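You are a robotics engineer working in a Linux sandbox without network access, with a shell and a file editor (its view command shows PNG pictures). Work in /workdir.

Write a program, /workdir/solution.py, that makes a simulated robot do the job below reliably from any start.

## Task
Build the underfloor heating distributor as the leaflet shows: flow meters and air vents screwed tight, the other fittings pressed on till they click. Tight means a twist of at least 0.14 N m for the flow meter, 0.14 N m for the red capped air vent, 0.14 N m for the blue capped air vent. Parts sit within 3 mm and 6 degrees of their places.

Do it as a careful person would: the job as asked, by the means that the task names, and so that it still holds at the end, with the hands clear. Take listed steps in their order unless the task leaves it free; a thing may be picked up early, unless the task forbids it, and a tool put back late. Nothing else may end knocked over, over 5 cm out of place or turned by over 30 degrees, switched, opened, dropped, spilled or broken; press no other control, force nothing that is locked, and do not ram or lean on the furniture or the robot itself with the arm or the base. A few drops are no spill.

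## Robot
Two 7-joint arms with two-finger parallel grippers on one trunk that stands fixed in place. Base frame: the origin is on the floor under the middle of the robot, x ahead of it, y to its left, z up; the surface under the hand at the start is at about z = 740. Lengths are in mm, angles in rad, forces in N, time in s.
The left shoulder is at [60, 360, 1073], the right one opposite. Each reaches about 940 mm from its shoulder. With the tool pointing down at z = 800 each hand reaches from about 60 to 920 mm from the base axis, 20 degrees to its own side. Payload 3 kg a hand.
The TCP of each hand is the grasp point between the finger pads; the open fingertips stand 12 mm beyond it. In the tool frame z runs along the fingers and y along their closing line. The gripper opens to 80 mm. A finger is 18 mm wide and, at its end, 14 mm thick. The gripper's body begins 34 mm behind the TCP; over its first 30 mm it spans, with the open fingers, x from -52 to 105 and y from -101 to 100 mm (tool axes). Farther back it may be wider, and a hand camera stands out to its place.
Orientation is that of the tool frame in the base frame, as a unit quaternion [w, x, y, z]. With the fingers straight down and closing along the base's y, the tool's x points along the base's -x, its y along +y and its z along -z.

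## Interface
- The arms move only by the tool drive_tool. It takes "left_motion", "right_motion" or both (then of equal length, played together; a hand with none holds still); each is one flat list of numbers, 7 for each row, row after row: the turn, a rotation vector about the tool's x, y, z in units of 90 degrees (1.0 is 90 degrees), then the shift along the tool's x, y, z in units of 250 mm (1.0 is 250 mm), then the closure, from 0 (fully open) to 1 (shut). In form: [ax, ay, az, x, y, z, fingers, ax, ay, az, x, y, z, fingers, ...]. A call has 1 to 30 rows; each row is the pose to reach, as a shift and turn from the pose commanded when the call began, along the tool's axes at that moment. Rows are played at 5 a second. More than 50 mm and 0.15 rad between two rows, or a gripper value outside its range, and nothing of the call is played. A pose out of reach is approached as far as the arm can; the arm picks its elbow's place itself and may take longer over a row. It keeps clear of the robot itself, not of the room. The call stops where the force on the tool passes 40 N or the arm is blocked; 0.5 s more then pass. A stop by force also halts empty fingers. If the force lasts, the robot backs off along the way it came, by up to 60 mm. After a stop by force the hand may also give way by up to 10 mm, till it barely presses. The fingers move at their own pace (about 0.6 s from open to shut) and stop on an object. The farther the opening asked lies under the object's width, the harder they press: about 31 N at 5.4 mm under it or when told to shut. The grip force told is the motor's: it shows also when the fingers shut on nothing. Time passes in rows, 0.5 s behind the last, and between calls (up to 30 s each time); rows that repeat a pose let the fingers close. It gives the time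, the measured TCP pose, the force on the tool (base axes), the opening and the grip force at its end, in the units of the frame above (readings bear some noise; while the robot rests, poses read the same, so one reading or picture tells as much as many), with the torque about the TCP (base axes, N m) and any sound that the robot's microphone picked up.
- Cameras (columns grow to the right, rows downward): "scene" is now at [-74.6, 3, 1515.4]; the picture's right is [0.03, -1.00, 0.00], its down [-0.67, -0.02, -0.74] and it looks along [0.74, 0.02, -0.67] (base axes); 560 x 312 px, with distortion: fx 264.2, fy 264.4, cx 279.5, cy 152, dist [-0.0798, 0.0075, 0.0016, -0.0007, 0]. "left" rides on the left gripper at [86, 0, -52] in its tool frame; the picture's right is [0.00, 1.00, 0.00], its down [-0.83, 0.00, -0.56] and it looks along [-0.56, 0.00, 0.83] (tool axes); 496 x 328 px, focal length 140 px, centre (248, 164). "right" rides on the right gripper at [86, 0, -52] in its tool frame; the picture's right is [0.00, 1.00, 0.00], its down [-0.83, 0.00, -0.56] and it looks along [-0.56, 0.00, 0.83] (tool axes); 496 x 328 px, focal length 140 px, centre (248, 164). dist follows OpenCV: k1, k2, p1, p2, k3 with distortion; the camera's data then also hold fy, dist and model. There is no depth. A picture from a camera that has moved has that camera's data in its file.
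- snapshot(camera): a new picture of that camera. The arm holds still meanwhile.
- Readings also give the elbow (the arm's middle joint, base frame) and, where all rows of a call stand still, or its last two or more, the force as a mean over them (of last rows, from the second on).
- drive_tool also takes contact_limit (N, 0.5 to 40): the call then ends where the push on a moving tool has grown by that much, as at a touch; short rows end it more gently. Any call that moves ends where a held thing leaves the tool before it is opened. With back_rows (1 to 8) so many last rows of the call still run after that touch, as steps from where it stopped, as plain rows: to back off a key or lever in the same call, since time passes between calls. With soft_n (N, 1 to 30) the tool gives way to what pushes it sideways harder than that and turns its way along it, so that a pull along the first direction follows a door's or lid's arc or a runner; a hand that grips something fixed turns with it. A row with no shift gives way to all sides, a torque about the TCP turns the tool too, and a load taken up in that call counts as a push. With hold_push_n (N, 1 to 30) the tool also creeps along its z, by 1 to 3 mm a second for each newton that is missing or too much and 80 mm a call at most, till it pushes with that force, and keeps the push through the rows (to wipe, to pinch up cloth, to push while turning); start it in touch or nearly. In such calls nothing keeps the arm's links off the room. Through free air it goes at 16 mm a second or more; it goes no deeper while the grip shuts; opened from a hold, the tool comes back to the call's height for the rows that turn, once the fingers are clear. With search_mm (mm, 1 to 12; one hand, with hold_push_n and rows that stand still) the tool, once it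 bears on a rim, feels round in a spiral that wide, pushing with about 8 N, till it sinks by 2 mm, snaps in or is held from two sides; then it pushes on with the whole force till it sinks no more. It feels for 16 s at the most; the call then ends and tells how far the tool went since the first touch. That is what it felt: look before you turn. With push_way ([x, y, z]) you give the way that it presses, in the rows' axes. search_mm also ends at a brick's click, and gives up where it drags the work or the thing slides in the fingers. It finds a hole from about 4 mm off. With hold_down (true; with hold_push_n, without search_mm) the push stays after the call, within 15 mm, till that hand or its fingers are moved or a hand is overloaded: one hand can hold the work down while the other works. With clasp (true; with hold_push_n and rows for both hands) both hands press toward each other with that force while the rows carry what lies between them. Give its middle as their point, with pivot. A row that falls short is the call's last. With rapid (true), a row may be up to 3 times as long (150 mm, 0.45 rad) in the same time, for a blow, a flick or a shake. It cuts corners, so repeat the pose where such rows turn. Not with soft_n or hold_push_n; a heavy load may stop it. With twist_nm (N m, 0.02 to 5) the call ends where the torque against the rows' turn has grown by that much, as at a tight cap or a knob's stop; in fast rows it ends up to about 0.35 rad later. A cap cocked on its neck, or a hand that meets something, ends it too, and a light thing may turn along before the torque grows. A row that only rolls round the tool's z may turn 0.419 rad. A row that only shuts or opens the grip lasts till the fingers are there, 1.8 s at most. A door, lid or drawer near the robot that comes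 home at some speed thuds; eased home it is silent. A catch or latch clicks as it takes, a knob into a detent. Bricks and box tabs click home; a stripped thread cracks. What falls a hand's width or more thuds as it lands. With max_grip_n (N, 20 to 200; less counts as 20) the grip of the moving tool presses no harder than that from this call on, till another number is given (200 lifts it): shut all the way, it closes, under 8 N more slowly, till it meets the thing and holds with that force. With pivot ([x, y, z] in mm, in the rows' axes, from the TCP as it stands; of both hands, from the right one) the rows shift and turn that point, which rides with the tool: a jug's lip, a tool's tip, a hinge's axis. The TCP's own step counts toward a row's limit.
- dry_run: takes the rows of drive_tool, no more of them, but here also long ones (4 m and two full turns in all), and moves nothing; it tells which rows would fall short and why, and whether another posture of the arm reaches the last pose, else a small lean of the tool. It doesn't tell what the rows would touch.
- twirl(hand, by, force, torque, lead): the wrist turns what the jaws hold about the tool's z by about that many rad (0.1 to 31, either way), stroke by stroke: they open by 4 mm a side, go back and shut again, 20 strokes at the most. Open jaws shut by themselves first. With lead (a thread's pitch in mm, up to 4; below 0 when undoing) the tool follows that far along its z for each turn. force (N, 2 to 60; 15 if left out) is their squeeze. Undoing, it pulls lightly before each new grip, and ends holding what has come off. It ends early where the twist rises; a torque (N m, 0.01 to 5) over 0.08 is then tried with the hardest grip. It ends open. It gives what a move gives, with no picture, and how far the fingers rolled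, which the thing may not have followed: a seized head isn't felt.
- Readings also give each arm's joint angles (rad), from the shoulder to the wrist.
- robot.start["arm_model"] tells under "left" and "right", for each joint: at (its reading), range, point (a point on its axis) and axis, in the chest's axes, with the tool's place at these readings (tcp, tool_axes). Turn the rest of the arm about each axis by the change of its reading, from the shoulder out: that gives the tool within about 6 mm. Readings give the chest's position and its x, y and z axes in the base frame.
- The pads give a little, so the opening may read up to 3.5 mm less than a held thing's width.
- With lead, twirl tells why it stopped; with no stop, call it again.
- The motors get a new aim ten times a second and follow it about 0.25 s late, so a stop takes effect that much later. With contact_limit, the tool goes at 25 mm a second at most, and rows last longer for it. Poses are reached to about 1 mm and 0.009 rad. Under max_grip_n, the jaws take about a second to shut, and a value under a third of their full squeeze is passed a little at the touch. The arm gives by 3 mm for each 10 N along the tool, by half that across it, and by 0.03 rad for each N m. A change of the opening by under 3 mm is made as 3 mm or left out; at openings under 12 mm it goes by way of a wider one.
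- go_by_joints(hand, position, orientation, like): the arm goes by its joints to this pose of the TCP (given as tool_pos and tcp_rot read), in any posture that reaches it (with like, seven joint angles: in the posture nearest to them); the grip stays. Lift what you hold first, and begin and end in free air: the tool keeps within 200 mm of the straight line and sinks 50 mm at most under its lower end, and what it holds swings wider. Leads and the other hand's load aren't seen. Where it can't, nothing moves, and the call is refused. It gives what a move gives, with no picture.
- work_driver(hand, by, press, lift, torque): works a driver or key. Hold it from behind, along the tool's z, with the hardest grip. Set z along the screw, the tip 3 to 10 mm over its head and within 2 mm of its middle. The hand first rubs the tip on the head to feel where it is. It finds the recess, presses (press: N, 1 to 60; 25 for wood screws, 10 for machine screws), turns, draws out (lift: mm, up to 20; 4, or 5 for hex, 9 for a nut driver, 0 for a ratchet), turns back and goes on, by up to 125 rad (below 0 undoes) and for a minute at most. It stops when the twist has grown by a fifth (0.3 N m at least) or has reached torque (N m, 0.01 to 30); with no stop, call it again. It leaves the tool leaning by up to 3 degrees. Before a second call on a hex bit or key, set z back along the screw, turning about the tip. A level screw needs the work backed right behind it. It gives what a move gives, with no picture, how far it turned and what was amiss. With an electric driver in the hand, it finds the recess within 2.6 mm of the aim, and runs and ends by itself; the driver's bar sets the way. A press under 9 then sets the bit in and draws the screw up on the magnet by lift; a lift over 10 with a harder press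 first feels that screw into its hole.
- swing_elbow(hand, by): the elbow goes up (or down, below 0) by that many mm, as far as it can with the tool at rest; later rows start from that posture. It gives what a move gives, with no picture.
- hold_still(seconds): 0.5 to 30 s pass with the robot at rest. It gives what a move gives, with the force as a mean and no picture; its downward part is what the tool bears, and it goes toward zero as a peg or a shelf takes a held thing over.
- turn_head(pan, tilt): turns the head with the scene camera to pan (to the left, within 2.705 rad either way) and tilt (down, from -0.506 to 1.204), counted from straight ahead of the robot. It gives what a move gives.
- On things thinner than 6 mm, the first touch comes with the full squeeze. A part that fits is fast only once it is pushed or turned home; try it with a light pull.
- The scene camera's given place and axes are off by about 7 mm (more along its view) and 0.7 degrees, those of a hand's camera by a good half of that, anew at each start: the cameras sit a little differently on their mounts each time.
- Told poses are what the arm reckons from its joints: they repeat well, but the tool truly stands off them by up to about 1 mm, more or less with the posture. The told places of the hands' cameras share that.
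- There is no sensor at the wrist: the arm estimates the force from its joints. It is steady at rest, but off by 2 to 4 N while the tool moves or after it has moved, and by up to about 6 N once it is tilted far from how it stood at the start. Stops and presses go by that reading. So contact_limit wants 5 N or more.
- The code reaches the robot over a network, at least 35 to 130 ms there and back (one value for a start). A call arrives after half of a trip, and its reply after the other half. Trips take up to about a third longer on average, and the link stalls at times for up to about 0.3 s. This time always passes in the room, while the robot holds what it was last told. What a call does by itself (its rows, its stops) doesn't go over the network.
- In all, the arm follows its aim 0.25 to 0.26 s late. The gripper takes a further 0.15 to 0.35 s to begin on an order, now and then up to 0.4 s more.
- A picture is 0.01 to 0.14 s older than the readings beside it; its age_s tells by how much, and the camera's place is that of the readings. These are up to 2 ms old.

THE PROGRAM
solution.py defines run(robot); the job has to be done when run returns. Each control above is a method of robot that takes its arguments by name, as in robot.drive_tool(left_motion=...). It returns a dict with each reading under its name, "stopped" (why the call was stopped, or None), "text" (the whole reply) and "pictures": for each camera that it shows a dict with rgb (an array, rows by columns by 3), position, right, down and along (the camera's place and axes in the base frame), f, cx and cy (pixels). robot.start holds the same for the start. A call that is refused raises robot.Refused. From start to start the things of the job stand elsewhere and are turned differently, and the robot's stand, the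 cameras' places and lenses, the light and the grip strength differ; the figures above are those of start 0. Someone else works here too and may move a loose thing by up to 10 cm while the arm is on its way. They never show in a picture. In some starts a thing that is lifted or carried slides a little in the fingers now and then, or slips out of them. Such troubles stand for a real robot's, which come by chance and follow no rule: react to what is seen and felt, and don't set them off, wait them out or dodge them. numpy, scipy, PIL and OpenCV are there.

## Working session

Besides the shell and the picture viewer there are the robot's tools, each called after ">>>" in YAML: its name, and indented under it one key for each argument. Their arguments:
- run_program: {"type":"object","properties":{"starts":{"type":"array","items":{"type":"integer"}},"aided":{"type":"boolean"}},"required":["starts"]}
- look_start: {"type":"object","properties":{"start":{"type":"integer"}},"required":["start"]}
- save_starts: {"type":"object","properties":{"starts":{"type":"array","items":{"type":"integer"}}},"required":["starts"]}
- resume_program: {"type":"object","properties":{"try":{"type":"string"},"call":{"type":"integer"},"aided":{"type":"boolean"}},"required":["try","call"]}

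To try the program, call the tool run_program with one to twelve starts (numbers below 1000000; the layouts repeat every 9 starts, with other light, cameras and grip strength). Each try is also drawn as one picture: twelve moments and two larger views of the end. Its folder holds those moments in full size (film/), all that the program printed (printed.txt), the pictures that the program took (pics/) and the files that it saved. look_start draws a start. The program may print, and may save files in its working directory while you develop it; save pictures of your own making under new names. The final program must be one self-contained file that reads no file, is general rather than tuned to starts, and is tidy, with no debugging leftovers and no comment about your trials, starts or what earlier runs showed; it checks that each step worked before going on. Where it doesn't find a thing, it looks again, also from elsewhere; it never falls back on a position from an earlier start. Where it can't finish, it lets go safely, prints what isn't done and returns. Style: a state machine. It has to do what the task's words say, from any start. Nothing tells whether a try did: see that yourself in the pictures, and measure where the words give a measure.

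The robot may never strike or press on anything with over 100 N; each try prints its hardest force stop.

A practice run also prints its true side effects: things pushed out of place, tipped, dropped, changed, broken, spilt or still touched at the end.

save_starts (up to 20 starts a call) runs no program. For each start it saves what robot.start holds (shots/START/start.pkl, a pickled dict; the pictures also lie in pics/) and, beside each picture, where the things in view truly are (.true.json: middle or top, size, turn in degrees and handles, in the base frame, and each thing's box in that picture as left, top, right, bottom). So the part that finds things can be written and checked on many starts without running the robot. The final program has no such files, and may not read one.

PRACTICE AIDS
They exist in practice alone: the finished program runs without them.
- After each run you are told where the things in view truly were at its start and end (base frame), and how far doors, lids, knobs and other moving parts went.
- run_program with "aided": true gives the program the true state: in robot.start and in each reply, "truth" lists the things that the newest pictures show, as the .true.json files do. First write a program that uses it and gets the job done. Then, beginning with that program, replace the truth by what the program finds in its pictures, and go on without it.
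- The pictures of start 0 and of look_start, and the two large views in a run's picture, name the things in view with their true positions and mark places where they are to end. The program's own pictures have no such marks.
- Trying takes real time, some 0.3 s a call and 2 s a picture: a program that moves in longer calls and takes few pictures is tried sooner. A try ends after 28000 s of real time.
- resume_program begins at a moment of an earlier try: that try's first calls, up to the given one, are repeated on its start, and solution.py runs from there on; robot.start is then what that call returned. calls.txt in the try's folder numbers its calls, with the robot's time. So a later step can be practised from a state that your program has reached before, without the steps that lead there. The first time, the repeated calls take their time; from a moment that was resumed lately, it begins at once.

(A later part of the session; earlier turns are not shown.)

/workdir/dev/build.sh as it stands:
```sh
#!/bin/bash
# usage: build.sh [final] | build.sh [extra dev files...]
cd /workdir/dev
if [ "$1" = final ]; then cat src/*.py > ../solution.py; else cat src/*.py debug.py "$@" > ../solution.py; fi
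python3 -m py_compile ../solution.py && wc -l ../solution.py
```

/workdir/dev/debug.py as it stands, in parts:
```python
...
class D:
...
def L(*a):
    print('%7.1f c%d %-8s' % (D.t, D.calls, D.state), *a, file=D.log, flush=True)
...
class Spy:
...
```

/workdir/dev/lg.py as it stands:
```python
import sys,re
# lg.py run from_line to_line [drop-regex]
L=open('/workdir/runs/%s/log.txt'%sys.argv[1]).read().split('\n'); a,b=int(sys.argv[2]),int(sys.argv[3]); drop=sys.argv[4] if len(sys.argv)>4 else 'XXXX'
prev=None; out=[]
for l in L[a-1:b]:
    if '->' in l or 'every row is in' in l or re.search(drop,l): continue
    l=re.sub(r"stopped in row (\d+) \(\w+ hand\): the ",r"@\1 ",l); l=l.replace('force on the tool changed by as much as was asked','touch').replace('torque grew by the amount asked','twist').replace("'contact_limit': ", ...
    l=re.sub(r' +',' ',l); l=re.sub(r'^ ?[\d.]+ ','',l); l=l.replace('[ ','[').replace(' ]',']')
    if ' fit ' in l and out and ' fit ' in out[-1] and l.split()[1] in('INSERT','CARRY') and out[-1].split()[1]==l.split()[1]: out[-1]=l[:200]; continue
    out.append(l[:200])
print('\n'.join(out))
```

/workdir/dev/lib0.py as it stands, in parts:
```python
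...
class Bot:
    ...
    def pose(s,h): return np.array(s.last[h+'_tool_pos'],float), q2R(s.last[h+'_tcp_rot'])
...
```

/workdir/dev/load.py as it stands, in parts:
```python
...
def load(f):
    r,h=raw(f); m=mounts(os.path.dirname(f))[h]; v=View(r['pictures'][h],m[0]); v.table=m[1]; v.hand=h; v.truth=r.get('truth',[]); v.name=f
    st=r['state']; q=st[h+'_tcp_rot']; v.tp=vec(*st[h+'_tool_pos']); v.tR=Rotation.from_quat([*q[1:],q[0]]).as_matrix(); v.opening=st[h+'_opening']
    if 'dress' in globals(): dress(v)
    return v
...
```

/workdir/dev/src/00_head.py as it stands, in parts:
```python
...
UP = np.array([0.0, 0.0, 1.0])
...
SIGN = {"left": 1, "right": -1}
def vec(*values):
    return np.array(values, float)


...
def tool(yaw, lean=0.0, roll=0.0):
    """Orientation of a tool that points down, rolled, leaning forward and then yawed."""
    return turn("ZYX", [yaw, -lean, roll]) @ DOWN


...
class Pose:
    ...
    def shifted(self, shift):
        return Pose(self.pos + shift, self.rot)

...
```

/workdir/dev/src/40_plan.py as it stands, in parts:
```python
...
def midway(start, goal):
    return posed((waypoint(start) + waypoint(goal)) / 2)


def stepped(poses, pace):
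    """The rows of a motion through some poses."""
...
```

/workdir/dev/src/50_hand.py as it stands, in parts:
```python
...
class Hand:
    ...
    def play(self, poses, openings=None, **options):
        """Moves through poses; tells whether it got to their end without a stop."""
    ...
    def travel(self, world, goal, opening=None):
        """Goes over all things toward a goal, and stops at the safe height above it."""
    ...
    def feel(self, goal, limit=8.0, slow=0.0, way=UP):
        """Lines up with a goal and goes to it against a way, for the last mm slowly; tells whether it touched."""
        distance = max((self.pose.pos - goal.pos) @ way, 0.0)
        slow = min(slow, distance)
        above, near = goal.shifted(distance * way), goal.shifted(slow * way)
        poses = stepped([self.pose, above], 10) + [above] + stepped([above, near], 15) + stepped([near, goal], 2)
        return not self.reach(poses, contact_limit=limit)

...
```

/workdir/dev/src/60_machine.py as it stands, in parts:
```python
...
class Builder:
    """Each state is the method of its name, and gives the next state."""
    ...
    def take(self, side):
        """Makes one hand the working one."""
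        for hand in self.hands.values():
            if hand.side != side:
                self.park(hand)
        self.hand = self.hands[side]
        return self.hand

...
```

```bash
cd /workdir; for s in 38 39 40 41 42 43 45 46; do echo == $s; n=$(grep -nE "MOVE.*blue thermometer" runs/033_start$s/log.txt | head -1 | cut -d: -f1); python3 dev/lg.py 033_start$s $n $((n+45)) "AIM +drive|AIM +look|PICK +(drive|look|fit)|dry_run|PLAN" | grep -vE "PICK|AIM (drive|look)" | head -14 | cut -c1-190; done
```

```text
== 38
c554 AIM fit blue bar [710. -25.5 779.9] tilt 0.0 yaw -0.1 moved [0.3 -0.3 0.] n 84 share 0.65 2
c560 CARRY drive r 28 [710.7 100.8 869.2] [74.7 5.2 0.] o 32.8 F [-0.6, 0.4, -1.1] Tz -0.05 
c561 INSERT drive r 15 {cl8.0} [710.2 100.1 841.] [74.5 5.2 0.1] o 32.8 F [0.4, 1.2, 0.9] Tz 0.02 ['@11 touch']
c561 INSERT rise 6.4 off [0. -0.4] tries 16
c562 PRESS drive r 17 {cl28} [710.6 101.2 834.2] [75.1 5.3 -0.5] o 32.8 F [-2.4, 0.7, 0.9] Tz -0.02 ['heard: snap', '@17 touch']
c562 PRESS rise -0.4
c563 RELEASE drive r 2 [710.7 100.3 833.2] [75.1 4.8 -0.4] o 42.8 F [-0.4, 0.7, -0.7] Tz 0.02 
c564 RELEASE drive r 4 [710.7 100.1 868.8] [75. 5. -0.2] o 42.8 F [-0.5, 1.5, 0.1] Tz 0.02 
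c565 CHECK look 123 blue dial ther [711.0, 101.0] z812.0 tilt 0 yaw -99.0
c565 CHECK fit blue thermometer [710.1 100.5 812.4] tilt 0.0 yaw -0.1 moved [0. 0. 0.5] n 90 share 0.77 1
c572 CARRY drive r 14 [583. -145.3 769.4] [29.9 -0.1 0.1] o 38.5 F [1.0, 0.6, -1.2] Tz -0.16 
== 39
c540 AIM fit blue bar [710.1 73.4 779.8] tilt 0.0 yaw -0.1 moved [0.3 -1.5 0.] n 95 share 0.58 2
c546 CARRY drive r 27 [711.1 198.5 890.2] [59.7 24.8 -0.5] o 32.2 F [0.0, 0.2, -0.7] Tz 0.04 
c547 INSERT drive r 16 {cl8.0} [709.9 199.3 839.8] [59.9 25. 0.2] o 32.2 F [-2.0, -0.2, 0.7] Tz 0.11 ['@13 touch']
c547 INSERT rise 6.1 off [0.1 0.7] tries 16
c548 PRESS drive r 17 {cl28} [710. 199.2 833.6] [59.9 25. 0.2] o 32.2 F [-1.0, 0.6, 2.4] Tz 0.09 ['heard: snap', '@17 touch']
c548 PRESS rise -0.1
c549 RELEASE drive r 2 [710. 199.1 833.5] [59.9 25. 0.2] o 42.0 F [-0.5, 0.0, -0.3] Tz 0.11 
c550 RELEASE drive r 5 [709.6 198.5 889.8] [59.9 25. 0.2] o 42.0 F [-1.1, 0.8, -0.1] Tz 0.03 
c551 CHECK look 119 blue dial ther [710.0, 200.0] z812.0 tilt 0 yaw -105.0
c551 CHECK fit blue thermometer [710.3 199.4 812.1] tilt 0.0 yaw -0.1 moved [0. 0. 0.2] n 84 share 0.82 1
c558 CARRY drive r 13 [582.3 -135. 768.3] [14.9 -0.2 -0.3] o 38.5 F [0.6, -0.3, -0.9] Tz -0.02 
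== 40
c548 AIM fit blue bar [710.3 -24.8 779.9] tilt 0.0 yaw -0.1 moved [0. 0.5 0.] n 83 share 0.64 2
c554 CARRY drive r 25 [710.8 101.6 866.5] [74.9 5. -0.3] o 32.8 F [-1.4, -0.9, 2.5] Tz -0.03 
c555 INSERT drive r 15 {cl8.0} [710.9 101.1 840.6] [74.9 4.8 0.2] o 32.8 F [0.0, -1.8, 3.2] Tz 0.11 ['@12 touch']
c555 INSERT rise 5.7 off [0.4 -0.2] tries 16
c556 PRESS drive r 17 {cl28} [711.1 101.7 835.] [74.8 5. 0.2] o 32.8 F [-2.0, -3.2, 5.6] Tz 0.13 ['heard: snap', '@17 touch']
c556 PRESS rise 0.1
c557 RELEASE drive r 2 [711.1 101.7 834.9] [74.8 4.9 0.2] o 42.9 F [-0.1, -1.9, 3.2] Tz 0.13 
c558 RELEASE drive r 4 [710.4 101.3 868.2] [74.8 4.9 0.2] o 42.9 F [-1.0, -1.9, 2.6] Tz -0.09 
c559 CHECK look 120 blue dial ther [711.0, 101.0] z812.0 tilt 2 yaw -102.0
c559 CHECK fit blue thermometer [710.4 101.2 813.] tilt 0.0 yaw -0.1 moved [0. 0. 1.1] n 90 share 0.51 1
c566 CARRY drive r 17 [584.4 -145. 768.4] [-0. 0.3 0.3] o 38.2 F [1.1, -2.0, 2.5] Tz -0.06 
== 41
c598 AIM fit blue bar [711.7 -27. 780.3] tilt 0.0 yaw -0.0 moved [1. -1.4 0.] n 86 share 0.59 2
c604 CARRY drive r 24 [712.5 98.4 869.6] [74.9 5.1 0.1] o 32.8 F [-0.5, -0.5, 0.9] Tz -0.21 
c605 INSERT drive r 15 {cl8.0} [711.8 98.7 840.1] [74.9 5.2 0.] o 32.8 F [-0.5, 0.7, 1.0] Tz 0.05 ['@13 touch']
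c605 INSERT rise 6.1 off [0.1 -0.1] tries 16
c606 PRESS drive r 17 {cl28} [712.2 101.8 836.1] [75. 5.4 0.2] o 32.2 F [-1.4, 2.1, 1.1] Tz 0.04 ['@16 touch']
c607 PRESS drive r 15 {cl34} [712.1 100.7 834.1] [74.9 5.6 -0.4] o 32.2 F [-11.2, 1.5, 30.0] Tz -0.06 
c608 PRESS drive r 14 {cl32} [712.2 101.3 828.5] [74.5 0.3 -0.] o 32.8 F [-10.7, -3.8, 8.8] Tz -0.38 ['heard: snap', '@7 force on the tool passed its limit at 58 N (the readings are from aft
c608 PRESS rise -5.5
c609 RELEASE drive r 2 [713.8 101. 829.] [74.5 0.2 0.1] o 42.9 F [2.7, -0.3, 3.8] Tz -0.1 
c610 RELEASE drive r 4 [713.1 100.5 865.5] [74.5 0.1 0.2] o 42.9 F [-0.7, -0.6, 0.2] Tz -0.21 
c611 CHECK look 141 blue dial ther [711.0, 101.0] z811.0 tilt 5 yaw -90.0
c611 CHECK fit blue thermometer [711.8 99. 813.9] tilt 0.0 yaw -0.0 moved [0. 0. 1.7] n 90 share 0.64 1
== 42
c531 AIM fit blue bar [709.6 -24. 779.6] tilt 0.0 yaw -0.1 moved [-0.5 0.6 0.] n 85 share 0.69 2
c537 CARRY drive r 28 [710.4 101.8 869.] [74.8 5. 0.1] o 31.9 F [0.5, -1.3, -0.2] Tz -0.03 
c538 INSERT drive r 15 {cl8.0} [710. 101. 840.3] [74.8 5.1 0.1] o 31.9 F [0.5, -2.0, 0.5] Tz 0.07 ['@12 touch']
c538 INSERT rise 6.1 off [0.5 -0.2] tries 16
c539 PRESS drive r 17 {cl28} [710.4 101.7 834.] [74.8 5.3 -0.2] o 31.9 F [-1.2, -1.7, 1.8] Tz 0.06 ['heard: snap', '@17 touch']
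c539 PRESS rise -0.2
c540 RELEASE drive r 2 [709.1 100.7 832.8] [74.7 5.3 0.3] o 42.0 F [0.3, -1.0, -1.0] Tz -0.01 
c541 RELEASE drive r 4 [709.3 100.9 869.8] [74.7 5.3 0.3] o 42.0 F [0.3, -1.2, -1.1] Tz -0.07 
c542 CHECK look 117 blue dial ther [710.0, 101.0] z812.0 tilt 0 yaw -61.0
c542 CHECK fit blue thermometer [709.7 102. 811.5] tilt 0.0 yaw -0.1 moved [0. 0. -0.] n 90 share 0.53 1
c549 CARRY drive r 16 [584.4 -143.4 767.5] [-0.2 0.1 0.1] o 38.2 F [1.2, -2.8, -0.7] Tz 0.05 
== 43
c578 AIM fit blue bar [709.4 -25.1 779.5] tilt 0.0 yaw 0.0 moved [-0.7 -1.3 0.] n 84 share 0.68 2
c584 CARRY drive r 27 [709.9 100.9 869.4] [75. 5.2 -0.1] o 32.6 F [0.0, -1.3, -0.2] Tz -0.2 
c585 INSERT drive r 15 {cl8.0} [710.3 101.3 839.9] [75. 5.2 0.4] o 32.6 F [0.5, -0.8, 1.2] Tz -0.12 ['@12 touch']
c585 INSERT rise 6.4 off [0.8 -0.1] tries 16
c586 PRESS drive r 17 {cl28} [711.3 103.5 833.7] [75.1 5.7 0.3] o 32.3 F [-2.8, -2.6, 2.0] Tz -0.01 ['heard: snap', '@17 touch']
c586 PRESS rise 0.2
c587 RELEASE drive r 2 [711.2 103.5 833.7] [75.1 5.8 0.] o 42.2 F [1.2, -0.8, 0.7] Tz -0.03 
c588 RELEASE drive r 4 [712. 104.3 868.2] [75.1 5.8 0.] o 42.2 F [1.3, -1.5, 0.6] Tz -0.13 
c589 CHECK look 133 blue dial ther [711.0, 101.0] z810.0 tilt 8 yaw -87.0
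c589 CHECK fit blue thermometer [709.3 100.9 813.4] tilt 0.0 yaw 0.0 moved [0. 0. 1.9] n 90 share 0.33 1
c590 CHECK drive r 5 [666.1 113.4 863.5] [75. 5. -0.1] o 42.2 F [0.6, 0.1, -0.4] Tz -0.03 
c591 CHECK look 134 blue dial ther [711.0, 101.0] z810.0 tilt 8 yaw -87.0
c592 CHECK drive r 5 [709.9 102.4 867.9] [75.1 4.9 0.1] o 42.2 F [1.0, -1.1, -0.9] Tz -0.04 
c593 CHECK look 135 blue dial ther [711.0, 101.0] z810.0 tilt 8 yaw -87.0
== 45
c557 AIM fit blue bar [710.7 -23.8 780.] tilt 0.0 yaw -0.1 moved [-0. -0.1 0.] n 84 share 0.63 2
c563 CARRY drive r 25 [709.1 102. 867.5] [75.2 5. -0.1] o 32.2 F [-0.6, -1.3, -2.2] Tz -0.04 
c564 INSERT drive r 15 {cl8.0} [711.3 102.2 841.8] [74.7 5.1 -0.1] o 32.2 F [-0.2, 0.1, -0.6] Tz -0.07 ['@12 touch']
c564 INSERT rise 7.0 off [0.5 0.2] tries 16
c565 PRESS drive r 17 {cl28} [711.8 103.1 835.1] [74.5 5.3 -0.2] o 32.2 F [-1.1, -0.4, 0.7] Tz -0.05 ['heard: snap', '@17 touch']
c565 PRESS rise 0.3
c566 RELEASE drive r 2 [711.6 102.9 834.4] [74.5 5.2 0.2] o 42.2 F [-1.2, -0.9, -0.8] Tz -0.17 
c567 RELEASE drive r 4 [711.5 102.9 869.2] [74.5 5.2 0.2] o 42.2 F [-0.8, -0.2, -1.0] Tz 0.07 
c568 CHECK look 118 blue dial ther [711.0, 102.0] z812.0 tilt 0 yaw -32.0
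c568 CHECK fit blue thermometer [710.9 102.2 812.5] tilt 0.0 yaw -0.1 moved [0. 0. 0.5] n 90 share 0.83 1
c575 CARRY drive r 10 [583.5 -144.7 768.8] [29.9 -0.2 0.4] o 38.2 F [0.0, -0.4, -1.1] Tz -0.13 
== 46
c505 AIM fit blue bar [710.3 -25.1 779.6] tilt 0.0 yaw -0.1 moved [0.7 0.2 0.] n 84 share 0.71 2
c511 CARRY drive r 24 [709.2 101.4 867.7] [75.1 5.1 0.] o 32.4 F [-0.8, 0.2, 0.6] Tz 0.06 
c512 INSERT drive r 15 {cl8.0} [710.5 100.9 839.1] [75.1 5.2 0.] o 32.4 F [0.6, 2.1, 0.0] Tz -0.11 ['@13 touch']
c512 INSERT rise 5.5 off [0.2 0.4] tries 16
c513 PRESS drive r 17 {cl28} [710.6 101.5 832.6] [75.2 5.6 -0.] o 32.1 F [0.0, 1.4, 1.3] Tz -0.15 ['heard: snap', '@17 touch']
c513 PRESS rise -1.0
c514 RELEASE drive r 2 [710.8 100.5 832.8] [74.7 5.2 -0.2] o 42.1 F [-0.9, 1.6, 0.6] Tz -0.11 
c515 RELEASE drive r 4 [710.3 100.6 867.8] [74.7 5.2 -0.2] o 42.1 F [1.3, 1.7, -0.1] Tz -0.1 
c516 CHECK look 111 blue dial ther [711.0, 102.0] z812.0 tilt 1 yaw -58.0
c516 CHECK fit blue thermometer [710.4 100.9 812.3] tilt 0.0 yaw -0.1 moved [0. 0. 0.7] n 90 share 0.82 1
c523 CARRY drive r 16 [582.3 -145.4 767.4] [30. -0. -0.1] o 38.3 F [-0.4, 1.9, 0.2] Tz -0.11 
```

```bash
cd /workdir; n=$(grep -nE "MOVE.*blue thermometer" runs/033_start43/log.txt | head -1 | cut -d: -f1); python3 dev/lg.py 033_start43 $((n+30)) $((n+130)) "CHECK +drive" | cut -c1-170 | head -50; echo ...; grep -E "CHECK +look.*blue dial" runs/033_start43/log.txt | sed -E 's/.*blue dial ther//' | uniq -c; python3 - <<'E'
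import pickle
d=pickle.load(open('/workdir/shots/1/start.pkl','rb')) if __import__('os').path.exists('/workdir/shots/1/start.pkl') else None
print(d.keys()); print(d['arm_model']['right'])
E
```

```text
c589 CHECK fit blue thermometer [709.3 100.9 813.4] tilt 0.0 yaw 0.0 moved [0. 0. 1.9] n 90 share 0.33 1
c591 CHECK look 134 blue dial ther [711.0, 101.0] z810.0 tilt 8 yaw -87.0
c593 CHECK look 135 blue dial ther [711.0, 101.0] z810.0 tilt 8 yaw -87.0
c593 CHECK fit blue thermometer [709.3 100.9 814.1] tilt 0.0 yaw 0.0 moved [0. 0. 2.6] n 169 share 0.34 2
c593 CHECK fit blue thermometer [709.3 100.9 816.7] tilt 0.0 yaw 0.0 moved [0. 0. 0.2] n 165 share 0.48 2
c593 CHECK fit blue thermometer [709.3 100.9 816.7] tilt 0.0 yaw 0.0 moved [0. 0. -4.8] n 165 share 0.47 2
c594 REGRIP drive r 5 {cl8.0} [709.6 100.3 838.8] [75. 5.4 0.1] o 42.2 F [0.9, -1.1, -0.3] Tz -0.05 
c595 REGRIP drive r 2 {g200} [709.7 100.2 838.9] [75. 5.4 0.1] o 32.1 F [0.9, -1.3, -0.4] Tz -0.03 
c596 INSERT drive r 7 {cl8} [709.3 100.2 839.] [75.1 5.4 0.1] o 32.1 F [0.2, -2.3, -0.1] Tz 0.02 ['@6 touch']
c596 INSERT rise 5.5 off [-0.2 -1.2] tries 17
c596 PRESS rise 5.5
c597 RELEASE drive r 2 [709.5 100.4 840.1] [75. 5.4 0.1] o 42.0 F [0.8, -1.7, -0.3] Tz -0.05 
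c598 RELEASE drive r 4 [709.5 101. 869.1] [75. 5.4 0.1] o 42.0 F [0.2, -1.0, -0.2] Tz 0.02 
c599 CHECK look 136 blue dial ther [710.0, 102.0] z811.0 tilt 7 yaw -87.0
c599 CHECK fit blue thermometer [709.3 100.9 813.7] tilt 0.0 yaw 0.0 moved [0. 0. 2.1] n 90 share 0.47 1
c601 CHECK look 137 blue dial ther [710.0, 102.0] z811.0 tilt 7 yaw -87.0
c603 CHECK look 138 blue dial ther [710.0, 102.0] z811.0 tilt 7 yaw -87.0
c603 CHECK fit blue thermometer [709.3 100.9 814.3] tilt 0.0 yaw 0.0 moved [0. 0. 2.8] n 169 share 0.33 2
c603 CHECK fit blue thermometer [709.3 100.9 816.7] tilt 0.0 yaw 0.0 moved [0. 0. 0.2] n 165 share 0.45 2
c603 CHECK fit blue thermometer [709.3 100.9 817.1] tilt 0.0 yaw 0.0 moved [0. 0. -4.5] n 164 share 0.45 2
c604 REGRIP drive r 5 {cl8.0} [709.9 101.4 838.3] [75. 5.2 -0.2] o 42.0 F [1.1, -0.6, -0.2] Tz -0.04 
c605 REGRIP drive r 2 {g200} [709.9 101.4 838.3] [75. 5.3 -0.2] o 32.1 F [1.1, -0.6, -0.3] Tz -0.03 
c606 INSERT drive r 7 {cl8} [709.6 101.3 838.4] [75. 5.2 -0.2] o 32.1 F [0.0, 0.0, -3.3] Tz -0.05 ['@5 touch']
c606 INSERT rise 4.9 off [0.1 -0.1] tries 17
c606 PRESS rise 4.9
c607 RELEASE drive r 2 [709.5 101.3 839.3] [75. 5.2 -0.2] o 42.0 F [-0.7, -0.9, -0.8] Tz -0.16 
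c608 RELEASE drive r 4 [709.4 101.1 868.8] [75. 5.2 -0.2] o 42.0 F [-1.0, -0.6, -0.1] Tz -0.08 
c609 CHECK look 139 blue dial ther [710.0, 101.0] z811.0 tilt 7 yaw -87.0
c609 CHECK fit blue thermometer [709.3 100.9 814.3] tilt 0.0 yaw 0.0 moved [0. 0. 2.8] n 90 share 0.51 1
c611 CHECK look 140 blue dial ther [710.0, 101.0] z811.0 tilt 7 yaw -87.0
c613 CHECK look 141 blue dial ther [710.0, 101.0] z811.0 tilt 7 yaw -87.0
c613 CHECK fit blue thermometer [709.3 100.9 814.5] tilt 0.0 yaw 0.0 moved [0. 0. 2.9] n 170 share 0.37 2
c613 CHECK fit blue thermometer [709.3 100.9 816.3] tilt 0.0 yaw 0.0 moved [0. 0. -0.2] n 167 share 0.41 2
c613 CHECK fit blue thermometer [709.3 100.9 816.6] tilt 0.0 yaw 0.0 moved [0. 0. -5.] n 165 share 0.44 2
c614 REGRIP drive r 5 {cl8.0} [709.8 101.3 839.3] [75.1 5.3 -0.2] o 42.0 F [0.2, -0.7, 1.0] Tz 0.04 
c615 REGRIP drive r 2 {g200} [709.8 101.4 839.2] [75. 5.3 -0.2] o 32.1 F [0.2, -0.8, 1.0] Tz 0.03 
c616 INSERT drive r 7 {cl8} [709.7 101.4 839.2] [75.1 5.3 -0.2] o 32.1 F [-0.3, -1.9, -1.9] Tz -0.04 ['@6 touch']
c616 INSERT rise 5.7 off [0.2 -0.] tries 17
c616 PRESS rise 5.7
c617 RELEASE drive r 2 [709.8 101.4 839.3] [75.1 5.3 -0.2] o 42.0 F [0.4, -0.9, 0.0] Tz -0.01 
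c618 RELEASE drive r 4 [709.8 101.1 868.6] [75.1 5.3 -0.2] o 42.0 F [0.8, -1.2, 0.0] Tz -0.02 
c619 CHECK look 142 blue dial ther [710.0, 101.0] z811.0 tilt 7 yaw -87.0
c619 CHECK fit blue thermometer [709.3 100.9 814.6] tilt 0.0 yaw 0.0 moved [0. 0. 3.] n 90 share 0.48 1
c621 CHECK look 143 blue dial ther [710.0, 101.0] z811.0 tilt 7 yaw -87.0
c623 CHECK look 144 blue dial ther [710.0, 101.0] z811.0 tilt 7 yaw -87.0
c623 CHECK fit blue thermometer [709.3 100.9 814.4] tilt 0.0 yaw 0.0 moved [0. 0. 2.9] n 170 share 0.33 2
c623 CHECK fit blue thermometer [709.3 100.9 815.8] tilt 0.0 yaw 0.0 moved [0. 0. -0.7] n 168 share 0.40 2
c623 CHECK fit blue thermometer [709.3 100.9 816.7] tilt 0.0 yaw 0.0 moved [0. 0. -4.8] n 167 share 0.43 2
c624 REGRIP drive r 5 {cl8.0} [710.1 101.2 838.5] [75.1 5.3 -0.3] o 42.0 F [0.3, -0.2, -0.2] Tz -0.09 
c625 REGRIP drive r 2 {g200} [710.1 101.3 838.6] [75.1 5.3 -0.3] o 32.1 F [0.4, -0.4, -0.2] Tz -0.09 
...
      3  [711.0, 101.0] z810.0 tilt 8 yaw -87.0
      3  [710.0, 102.0] z811.0 tilt 7 yaw -87.0
     24  [710.0, 101.0] z811.0 tilt 7 yaw -87.0
     24  [710.0, 101.0] z811.0 tilt 6 yaw -87.0
     12  [710.0, 101.0] z812.0 tilt 6 yaw -88.0
     12  [710.0, 101.0] z812.0 tilt 5 yaw -88.0
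dict_keys(['stopped', 'text', 'time', 'left_tool_pos', 'left_tcp_rot', 'left_wrist_force', 'left_ft_torque', 'left_opening', 'left_finger_force', 'left_joint angles', 'left_elbow', 'right_tool_pos', 'right_tcp_rot', 'right_wrist_force', 'right_ft_torque', 'right_opening', 'right_finger_force', 'right_joint angles', 'right_elbow', 'chest position', 'chest axes', 'head pan, tilt', 'pictures', 'arm_model'])
{'at': [0.2344, -0.23684, 0.13439, 2.37103, 0.03752, 1.00566, 0.34523], 'range': [[-2.86234, 2.86234], [-1.72788, 1.72788], [-2.86234, 2.86234], [0.10472, 3.03687], [-2.86234, 2.86234], [-0.57596, 3.12414], [-3.64774, 2.07694]], 'point': [[60.0, -360.0, 0.0], [60.0, -360.0, 0.0], [-12.1, -377.2, 307.2], [62.6, -348.0, 326.4], [408.3, -220.4, 190.3], [408.3, -220.4, 190.3], [491.1, -190.7, 83.3]], 'axis': [[0.0, 0.0, 1.0], [-0.2323, 0.9726, 0.0], [-0.2282, -0.0545, 0.9721], [-0.3569, 0.9336, -0.0314], [0.7946, 0.2858, -0.5356], [-0.3383, 0.9411, 0.0002], [-0.0002, 0.0001, -1.0]], 'slides': [False, False, False, False, False, False, False], 'tcp': [491.1, -190.6, -16.7], 'tool_axes': [[-1.0, 0.0002, 0.0002], [0.0002, 1.0, 0.0001], [-0.0002, 0.0001, -1.0]]}
```

```bash
cd /workdir; cat dev/h3.py; cat dev/h1.py; sed -n 1,12p runs/033_start43/calls.txt | cut -c1-200; grep -n "Call 58[4-7]\|^58[4-7]\| 58[4-7] " runs/033_start43/calls.txt | cut -c1-200
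```

```text
# ======== unwinding harness (development only)
def run(robot):
    b = Builder(Spy(robot)); D.b = b
    for side in SIGN:
        h = b.take(side); s = SIGN[side]
        for goal in (Pose(vec(700, s * 170, 880), tool(s * 178, -30)), Pose(vec(794, s * 590, 900), tool(s * 63, -44, -s * 110)), Pose(vec(1000, s * 100, 880), tool(0, 0))):
            try:
                h.travel(b.world, goal)
            except (Trouble, robot.Refused) as e: L('trouble', e)
            L('cramped', h.cramped(), D.last[side + '_joint angles'])
            try: h.unwind(1040)
            except (Trouble, robot.Refused) as e: L('trouble2', e)
            L(P_(h.pose))
            b.park(h); L(D.last[side + '_joint angles'])

# ======== drop harness (development only)
class Hn: todo = None; drop = False; part = None; c0 = 0; rng = None; results = []; steps = []
_plan, _carry, _find = Builder.plan, Builder.carry, Builder.find
def truth_of(part):
    near = [t for t in D.truth if part.name.split()[-1] in t['name'] and apart(t['centre'], part.middle) < 25]
    return ['%s tilt %s' % (t['centre'], t['tilt']) for t in near]
def close(self, verdict):
    if Hn.part:
        line = '%s %s %s calls %d truth %s' % (verdict, Hn.part.name, Hn.steps, D.calls - Hn.c0, truth_of(Hn.part)); L('RESULT', line); Hn.part = None
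        Hn.results.append(verdict)
def plan(self):
    w = self.world; self.misses = []
    if Hn.todo is None:
        Hn.rng = np.random.default_rng(int(abs(self.hands['left'].mount[0]) * 1e4))
        Hn.todo = [w.loose[i] for i in Hn.rng.permutation(len(w.loose)) if w.loose[i].name not in BARS]
    urgent = [p for p in w.loose if not stands(p)]
    if w.missing or urgent:
        if self.slot_tries < 16:
            if w.missing: return _plan(self)
            self.move = self.clearing_move(urgent)
            if self.move:
                self.slot_tries += 1; m = self.move; Hn.steps.append('%s%s%d>%d' % ('' if m.part is Hn.part else '*', 'R' if m.rough else '', m.part.tilt, (m.place @ m.grip.inverse()).tilt)); return State.PICK
        close(self, 'FAIL')
        for p in urgent: w.loose.remove(p); w.rests.append(p)
        w.missing.clear()
    close(self, 'ok')
    self.slot_tries = self.all_tries = 0; self.failed = []
    while Hn.todo and D.calls < 620:
        part = Hn.todo.pop()
        self.move = part in w.loose and self.clearing_move([part])
        if self.move and self.move.part is part:
            Hn.drop, Hn.part, Hn.c0, Hn.steps = True, part, D.calls, []; return State.PICK
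    print('harness', Hn.results); self.move = None
    return State.END
def carry(self):
    if not Hn.drop: return _carry(self)
    Hn.drop = False; h = self.hand; part = h.part
    share = Hn.rng.uniform(0.3, 1); over = h.pose.shifted(share * flat(self.move.place.pos - h.pose.pos))
    over = over.at_height(self.world.table + 125); h.travel(self.world, over)
    for lean in Hn.rng.permutation([50, 70, 95, -50, -70, -95] if part.name != 'clamp' and 'therm' not in part.name and 'wheel' not in part.name else [70, 95, 110, -70, -95, -110]).tolist() + [30]:
        goal = Pose(over.pos, tool(float(heading(over.rot)), lean)); goal = goal.at_height(self.world.table + 130)
        if ease(self.world, self.world.terrain(part), h.side, Pose(goal.pos[None], goal.rot[None]), 60)[0] > -9 and ease(self.world, self.world.terrain(part), h.side, Pose(goal.pos[None] - 15 * UP, goal.rot[None]), 60)[0] > -9 and h.first_miss(stepped([h.pose, goal], 30)) is None: break
    h.play(stepped([h.pose, goal], 30)); L('DROP', part.name, 'lean', lean, T_(part)); h.part = None; h.jaws(75); h.play(stepped([h.pose, over], 30))
    self.world.lose(part); self.move = None
    return State.PLAN
def find(self):
    lost = list(self.world.missing); Hn.steps.append('F')
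    try: return _find(self)
    except Hopeless: self.slot_tries = 16; return State.PLAN
    finally:
        for p in lost: L('FOUND' if p in self.world.loose else 'NOTFOUND', T_(p), 'middle', p.middle, 'truth', truth_of(p))
Builder.plan, Builder.carry, Builder.find = plan, carry, find
1 3.4 s drive_tool
2 6.2 s drive_tool
3 6.3 s snapshot
4 8.7 s drive_tool
5 8.8 s snapshot
6 11.5 s drive_tool
7 11.6 s snapshot
8 15.0 s drive_tool
9 15.1 s snapshot
10 21.1 s drive_tool
11 21.3 s snapshot
12 23.5 s drive_tool
584:584 1383.1 s drive_tool
585:585 1386.5 s drive_tool
586:586 1390.7 s drive_tool
587:587 1392.5 s drive_tool
```

```bash
cd /workdir; cat > dev/h4.py <<'E'

# ======== compliance harness (development only)
def run(robot):
    b = Builder(Spy(robot)); D.b = b; out = []
    for side in SIGN:
        h = b.take(side); s = SIGN[side]
        for x, y, yaw, lean in ((560, 100, 0, 0), (560, -60, -75, 5), (580, -60, 0, 15), (560, 300, -60, 20), (560, 300, 60, 0), (800, 560, 0, 0), (800, 560, -60, 15), (450, 200, 0, 0)):
            goal = Pose(vec(x, s * y, 749), tool(s * yaw, lean))
            try:
                h.travel(b.world, goal.shifted(60 * UP), 0)
                h.feel(goal.shifted(-3 * UP), slow=12)
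                h.play([h.pose] * 3); a = dict(D.last); p0 = h.pose
                for push in (vec(0, 0, -6), vec(-2.5, 0, 0), vec(2.5, 2.5, 0), vec(0, -2.5, 0)):
                    q = h.pose.shifted(push); h.play([midway(h.pose, q)] + [q] * 5); c = dict(D.last)
                    out.append((side, push, {k: v for k, v in a.items() if k != 'pictures'}, {k: v for k, v in c.items() if k != 'pictures'}))
                    if h.stopped: break
                h.play(stepped([h.pose, h.pose.shifted(60 * UP)], 15))
            except (Trouble, robot.Refused) as e: L('trouble', e)
    pickle.dump((robot.start['arm_model'], out), open('give.pk', 'wb'))
E
dev/build.sh h4.py
```

```text
1979 ../solution.py
```

>>> run_program:
  starts: [0]
  aided: true

```text
start 0: the program ran to its end; ended at 298 s after 130 calls; force stops 0; side effects: none; picture: runs/034_start0/film.png
truly, at the start (base frame, mm): red banded manifold bar middle [930.0, 258.0, 778.0], turned -90.0 degrees; blue banded manifold bar middle [930.0, -267.0, 778.0], turned -90.0 degrees; bar clamp middle [566.0, 288.0, 747.0], turned -123.0 degrees; bar clamp middle [606.0, 342.0, 747.0], turned -94.0 degrees; bar clamp middle [598.0, -376.0, 747.0], turned -52.0 degrees; bar clamp middle [744.0, -388.0, 747.0], turned -95.0 degrees; flow meter middle [729.0, 214.0, 769.0], turned -76.0 degrees; flow meter middle [835.0, 234.0, 769.0], turned -120.0 degrees; flow meter middle [856.0, 337.0, 769.0], turned -126.0 degrees; valve actuator middle [847.0, -238.0, 765.0], turned -81.0 degrees; valve actuator middle [746.0, -205.0, 765.0], turned -112.0 degrees; valve actuator middle [857.0, -348.0, 765.0], turned -60.0 degrees; red capped air vent middle [764.0, 160.0, 764.0], turned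 -65.0 degrees; blue capped air vent middle [833.0, -167.0, 764.0], turned -117.0 degrees; red dial thermometer middle [730.0, 291.0, 751.0], turned -97.0 degrees; blue dial thermometer middle [734.0, -290.0, 751.0], turned -63.0 degrees
truly, at the end (base frame, mm): red banded manifold bar middle [930.0, 258.0, 778.0], turned -90.0 degrees; blue banded manifold bar middle [930.0, -267.0, 778.0], turned -90.0 degrees; bar clamp middle [567.0, 289.0, 747.0], turned -123.0 degrees; bar clamp middle [606.0, 342.0, 747.0], turned -94.0 degrees; bar clamp middle [598.0, -376.0, 747.0], turned -52.0 degrees; bar clamp middle [744.0, -388.0, 747.0], turned -95.0 degrees; flow meter middle [729.0, 214.0, 769.0], turned -76.0 degrees; flow meter middle [835.0, 234.0, 769.0], turned -120.0 degrees; flow meter middle [856.0, 337.0, 769.0], turned -126.0 degrees; valve actuator middle [847.0, -238.0, 765.0], turned -81.0 degrees; valve actuator middle [746.0, -205.0, 765.0], turned -112.0 degrees; valve actuator middle [857.0, -348.0, 765.0], turned -60.0 degrees; red capped air vent middle [764.0, 160.0, 764.0], turned -65.0 degrees; blue capped air vent middle [833.0, -167.0, 764.0], turned -117.0 degrees; red dial thermometer middle [730.0, 291.0, 751.0], turned -97.0 degrees; blue dial thermometer middle [734.0, -290.0, 751.0], turned -63.0 degrees
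```

```bash
cd /workdir; cat > dev/t47.py <<'E'
import pickle, numpy as np
from scipy.spatial.transform import Rotation
np.set_printoptions(precision=1, suppress=True, linewidth=200)
model,out=pickle.load(open('/workdir/runs/034_start0/give.pk','rb'))
for side,push,a,c in out:
    p0=np.array(a[side+'_tool_pos']); p=np.array(c[side+'_tool_pos']); F=np.array(c[side+'_wrist_force'])-np.array(a[side+'_wrist_force'])
    print(side[0],p0,push,'moved',p-p0,'F',F,'F0',a[side+'_wrist_force'],'elbow',c[side+'_elbow'],c['stopped'])
E
python3 dev/t47.py
```

```text
l [560.1 100.1 752.2] [ 0.  0. -6.] moved [0. 0. 0.] F [-5.4  3.3 13.9] F0 [0.9, -0.5, 2.0] elbow [295.9, 268.8, 1280.0] None
l [560.1 100.1 752.2] [-2.5  0.   0. ] moved [-0.1  0.   0. ] F [ 3.   2.1 11.1] F0 [0.9, -0.5, 2.0] elbow [295.1, 269.0, 1280.0] None
l [560.1 100.1 752.2] [2.5 2.5 0. ] moved [0. 0. 0.] F [-4.2 -1.2 12.9] F0 [0.9, -0.5, 2.0] elbow [296.2, 269.1, 1280.2] None
l [560.1 100.1 752.2] [ 0.  -2.5  0. ] moved [0. 0. 0.] F [-5.3  3.3 13.8] F0 [0.9, -0.5, 2.0] elbow [296.2, 269.1, 1280.2] None
l [559.8 -59.6 752.7] [ 0.  0. -6.] moved [ 0.  -0.1 -0.1] F [-4.4  4.  12.7] F0 [0.5, 1.0, 0.6] elbow [322.0, 241.0, 1227.1] None
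l [559.8 -59.6 752.7] [-2.5  0.   0. ] moved [ 0.  -0.1 -0.1] F [ 0.4  2.7 11.2] F0 [0.5, 1.0, 0.6] elbow [322.0, 241.1, 1228.3] None
l [559.8 -59.6 752.7] [2.5 2.5 0. ] moved [ 0.  -0.1 -0.1] F [-2.9 -0.4 11.2] F0 [0.5, 1.0, 0.6] elbow [322.0, 242.0, 1228.0] None
l [559.8 -59.6 752.7] [ 0.  -2.5  0. ] moved [ 0.  -0.1 -0.1] F [-4.4  3.9 12.6] F0 [0.5, 1.0, 0.6] elbow [322.0, 241.0, 1227.1] None
l [580.4 -59.6 754.2] [ 0.  0. -6.] moved [0. 0. 0.] F [-3.5  4.1 11.9] F0 [0.1, 0.2, 0.7] elbow [273.1, 172.0, 1234.0] None
l [580.4 -59.6 754.2] [-2.5  0.   0. ] moved [-0.1  0.1  0. ] F [ 3.8  1.9 10.3] F0 [0.1, 0.2, 0.7] elbow [272.2, 171.2, 1234.9] None
l [580.4 -59.6 754.2] [2.5 2.5 0. ] moved [0.  0.1 0. ] F [-1.1 -2.6  9.9] F0 [0.1, 0.2, 0.7] elbow [273.1, 171.9, 1235.1] None
l [580.4 -59.6 754.2] [ 0.  -2.5  0. ] moved [0. 0. 0.] F [-3.5  4.1 12. ] F0 [0.1, 0.2, 0.7] elbow [273.1, 172.0, 1233.9] None
l [560.2 300.7 768.5] [ 0.  0. -6.] moved [-0.2 -0.2 -0.3] F [-3.2  0.5 14.8] F0 [0.7, 0.9, 1.6] elbow [277.8, 479.0, 1285.2] None
l [560.2 300.7 768.5] [-2.5  0.   0. ] moved [-0.3 -0.2 -0.3] F [ 3.8 -0.7 13.8] F0 [0.7, 0.9, 1.6] elbow [277.8, 479.0, 1285.2] None
l [560.2 300.7 768.5] [2.5 2.5 0. ] moved [-0.2 -0.1 -0.3] F [-3.8 -4.2 15.5] F0 [0.7, 0.9, 1.6] elbow [278.1, 481.0, 1284.1] None
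l [560.2 300.7 768.5] [ 0.  -2.5  0. ] moved [-0.1 -0.2 -0.3] F [-4.5 -0.2 15.7] F0 [0.7, 0.9, 1.6] elbow [278.0, 479.9, 1284.0] None
l [559.5 299.8 766.2] [ 0.  0. -6.] moved [ 0.4 -0.1 -0.1] F [-4.8  1.3 14.8] F0 [1.0, -0.4, 1.4] elbow [282.0, 355.0, 1313.0] None
l [559.5 299.8 766.2] [-2.5  0.   0. ] moved [ 0.4 -0.1 -0.1] F [ 0.3 -1.1 13.1] F0 [1.0, -0.4, 1.4] elbow [281.0, 354.9, 1313.0] None
l [559.5 299.8 766.2] [2.5 2.5 0. ] moved [ 1.1  0.6 -0.2] F [-3.4 -3.3 13.6] F0 [1.0, -0.4, 1.4] elbow [282.0, 356.1, 1313.1] None
l [559.5 299.8 766.2] [ 0.  -2.5  0. ] moved [ 1.1  0.6 -0.2] F [-3.   1.5 13.8] F0 [1.0, -0.4, 1.4] elbow [282.0, 356.1, 1313.1] None
l [800.2 560.4 752.1] [ 0.  0. -6.] moved [ 0.  -0.1 -0.1] F [-6.1 -2.1  9.9] F0 [0.7, -0.7, 1.4] elbow [364.8, 467.9, 1119.9] None
l [800.2 560.4 752.1] [-2.5  0.   0. ] moved [ 0.  -0.1  0. ] F [5.5 0.3 7.4] F0 [0.7, -0.7, 1.4] elbow [364.0, 469.0, 1123.0] None
l [800.2 560.4 752.1] [2.5 2.5 0. ] moved [ 0.   0.  -0.1] F [-3.1 -4.6  9.4] F0 [0.7, -0.7, 1.4] elbow [364.0, 467.9, 1120.9] None
l [800.2 560.4 752.1] [ 0.  -2.5  0. ] moved [ 0.1 -0.1 -0.1] F [-6.2 -2.1 10.1] F0 [0.7, -0.7, 1.4] elbow [365.0, 468.0, 1120.2] None
l [800.3 559.9 753.9] [ 0.  0. -6.] moved [ 0.   0.  -0.1] F [-5.7 -2.1 10.5] F0 [0.7, 0.9, 1.8] elbow [342.9, 515.0, 1120.1] None
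l [800.3 559.9 753.9] [-2.5  0.   0. ] moved [-0.1  0.   0. ] F [ 2.1 -0.8  8.6] F0 [0.7, 0.9, 1.8] elbow [343.0, 516.1, 1121.1] None
l [800.3 559.9 753.9] [2.5 2.5 0. ] moved [0. 0. 0.] F [-6.1 -5.2 11.1] F0 [0.7, 0.9, 1.8] elbow [343.0, 515.9, 1120.0] None
l [800.3 559.9 753.9] [ 0.  -2.5  0. ] moved [ 0.   0.  -0.1] F [-5.6 -2.1 10.5] F0 [0.7, 0.9, 1.8] elbow [343.0, 515.0, 1120.1] None
l [450.7 200.1 752.1] [ 0.  0. -6.] moved [ 0.   0.  -0.1] F [-4.5  2.1 17.1] F0 [0.8, -0.5, 1.8] elbow [261.8, 320.0, 1327.0] None
l [450.7 200.1 752.1] [-2.5  0.   0. ] moved [-0.1  0.   0. ] F [ 3.3  2.8 14.4] F0 [0.8, -0.5, 1.8] elbow [261.0, 319.0, 1327.0] None
l [450.7 200.1 752.1] [2.5 2.5 0. ] moved [ 0.   0.  -0.1] F [-4.2 -3.2 16.2] F0 [0.8, -0.5, 1.8] elbow [262.0, 320.1, 1327.0] None
l [450.7 200.1 752.1] [ 0.  -2.5  0. ] moved [ 0.   0.  -0.1] F [-4.6  2.  17. ] F0 [0.8, -0.5, 1.8] elbow [262.0, 320.1, 1327.0] None
r [ 559.1 -100.   752.6] [ 0.  0. -6.] moved [0. 0. 0.] F [-5.3 -2.9 14. ] F0 [0.8, 0.1, 0.6] elbow [288.1, -255.1, 1282.1] None
r [ 559.1 -100.   752.6] [-2.5  0.   0. ] moved [0. 0. 0.] F [ 0.3 -1.8 12.2] F0 [0.8, 0.1, 0.6] elbow [288.1, -255.1, 1282.1] None
r [ 559.1 -100.   752.6] [2.5 2.5 0. ] moved [0. 0. 0.] F [-6.  -7.3 14.9] F0 [0.8, 0.1, 0.6] elbow [288.1, -255.1, 1282.1] None
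r [ 559.1 -100.   752.6] [ 0.  -2.5  0. ] moved [0. 0. 0.] F [-5.4 -2.9 14. ] F0 [0.8, 0.1, 0.6] elbow [288.1, -255.1, 1282.1] None
r [559.4  60.7 753.3] [ 0.  0. -6.] moved [0.  0.1 0. ] F [-4.5 -3.6 12.6] F0 [-0.8, 0.1, 1.0] elbow [313.9, -229.1, 1231.0] None
r [559.4  60.7 753.3] [-2.5  0.   0. ] moved [0.  0.  0.1] F [ 4.1 -2.   9.4] F0 [-0.8, 0.1, 1.0] elbow [314.0, -230.0, 1231.9] None
r [559.4  60.7 753.3] [2.5 2.5 0. ] moved [0.  0.1 0. ] F [-5.2 -9.  12.8] F0 [-0.8, 0.1, 1.0] elbow [313.9, -228.9, 1231.0] None
r [559.4  60.7 753.3] [ 0.  -2.5  0. ] moved [0.  0.  0.1] F [-3.8 -4.8 11.7] F0 [-0.8, 0.1, 1.0] elbow [313.9, -228.9, 1231.0] None
r [580.3  60.1 754.4] [ 0.  0. -6.] moved [ 0.   0.  -0.1] F [-3.8 -3.8 11.8] F0 [0.6, 0.8, 0.3] elbow [265.0, -163.9, 1234.0] None
r [580.3  60.1 754.4] [-2.5  0.   0. ] moved [0. 0. 0.] F [ 1.2 -2.3 10.5] F0 [0.6, 0.8, 0.3] elbow [264.7, -162.9, 1234.1] None
r [580.3  60.1 754.4] [2.5 2.5 0. ] moved [ 0.1  0.  -0.1] F [-5.1 -8.1 13.1] F0 [0.6, 0.8, 0.3] elbow [264.7, -162.9, 1234.1] None
r [580.3  60.1 754.4] [ 0.  -2.5  0. ] moved [ 0.   0.  -0.1] F [-3.9 -3.9 11.9] F0 [0.6, 0.8, 0.3] elbow [265.1, -164.2, 1233.9] None
r [ 560.  -300.3  755.1] [ 0.  0. -6.] moved [ 0.1  0.  -0.1] F [-4.5  0.2 14.9] F0 [0.4, -0.2, 0.1] elbow [288.1, -470.8, 1279.1] None
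r [ 560.  -300.3  755.1] [-2.5  0.   0. ] moved [0. 0. 0.] F [ 3.7  1.3 13. ] F0 [0.4, -0.2, 0.1] elbow [288.1, -470.8, 1279.1] None
r [ 560.  -300.3  755.1] [2.5 2.5 0. ] moved [ 0.1  0.1 -0.1] F [-4.8 -4.  14.9] F0 [0.4, -0.2, 0.1] elbow [288.0, -470.2, 1278.7] None
r [ 560.  -300.3  755.1] [ 0.  -2.5  0. ] moved [ 0.1  0.  -0.1] F [-4.6  0.2 15.1] F0 [0.4, -0.2, 0.1] elbow [288.0, -471.0, 1279.0] None
r [ 560.3 -300.1  752.6] [ 0.  0. -6.] moved [ 0.   0.  -0.1] F [-6.1 -1.  14.9] F0 [-0.6, 1.1, -0.7] elbow [288.9, -344.1, 1305.0] None
r [ 560.3 -300.1  752.6] [-2.5  0.   0. ] moved [-0.1  0.  -0.1] F [ 2.3 -0.5 12. ] F0 [-0.6, 1.1, -0.7] elbow [288.9, -344.1, 1305.0] None
r [ 560.3 -300.1  752.6] [2.5 2.5 0. ] moved [ 0.   0.  -0.1] F [-6.  -5.5 15.1] F0 [-0.6, 1.1, -0.7] elbow [288.9, -344.1, 1305.0] None
r [ 560.3 -300.1  752.6] [ 0.  -2.5  0. ] moved [ 0.   0.  -0.1] F [-6.1 -1.  15. ] F0 [-0.6, 1.1, -0.7] elbow [288.9, -344.1, 1305.0] None
r [ 799.6 -560.   752.8] [ 0.  0. -6.] moved [ 0.   0.  -0.1] F [-5.6  1.4 10.6] F0 [0.2, -0.2, 0.1] elbow [365.9, -461.9, 1123.9] None
r [ 799.6 -560.   752.8] [-2.5  0.   0. ] moved [0.  0.1 0. ] F [0.8 0.5 8.3] F0 [0.2, -0.2, 0.1] elbow [365.9, -462.0, 1125.9] None
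r [ 799.6 -560.   752.8] [2.5 2.5 0. ] moved [0.  0.1 0. ] F [-3.9 -3.8  9.4] F0 [0.2, -0.2, 0.1] elbow [366.0, -462.0, 1124.2] None
r [ 799.6 -560.   752.8] [ 0.  -2.5  0. ] moved [0.  0.1 0. ] F [-5.  -0.3 10.1] F0 [0.2, -0.2, 0.1] elbow [366.0, -462.0, 1124.2] None
r [ 799.5 -559.5  754.6] [ 0.  0. -6.] moved [ 0.   0.  -0.1] F [-5.8  2.1 10.6] F0 [-0.5, -0.4, -0.5] elbow [345.1, -510.8, 1124.0] None
r [ 799.5 -559.5  754.6] [-2.5  0.   0. ] moved [0. 0. 0.] F [1.7 1.1 8.7] F0 [-0.5, -0.4, -0.5] elbow [345.1, -511.1, 1124.8] None
r [ 799.5 -559.5  754.6] [2.5 2.5 0. ] moved [ 0.   0.1 -0.1] F [-4.4 -1.4  9.8] F0 [-0.5, -0.4, -0.5] elbow [345.1, -511.1, 1124.8] None
r [ 799.5 -559.5  754.6] [ 0.  -2.5  0. ] moved [ 0.   0.  -0.1] F [-6.   2.  10.7] F0 [-0.5, -0.4, -0.5] elbow [345.1, -511.0, 1123.9] None
r [ 450.6 -200.1  752.4] [ 0.  0. -6.] moved [ 0.   0.  -0.1] F [-4.8 -1.8 16.5] F0 [0.6, 0.7, 0.2] elbow [257.0, -308.9, 1328.0] None
r [ 450.6 -200.1  752.4] [-2.5  0.   0. ] moved [ 0.   0.  -0.1] F [ 3.3 -0.9 14.2] F0 [0.6, 0.7, 0.2] elbow [257.0, -308.9, 1328.0] None
r [ 450.6 -200.1  752.4] [2.5 2.5 0. ] moved [ 0.   0.  -0.1] F [-5.  -7.  17.3] F0 [0.6, 0.7, 0.2] elbow [257.0, -308.9, 1328.0] None
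r [ 450.6 -200.1  752.4] [ 0.  -2.5  0. ] moved [ 0.   0.  -0.1] F [-5.  -1.7 16.6] F0 [0.6, 0.7, 0.2] elbow [257.0, -308.9, 1328.0] None
```

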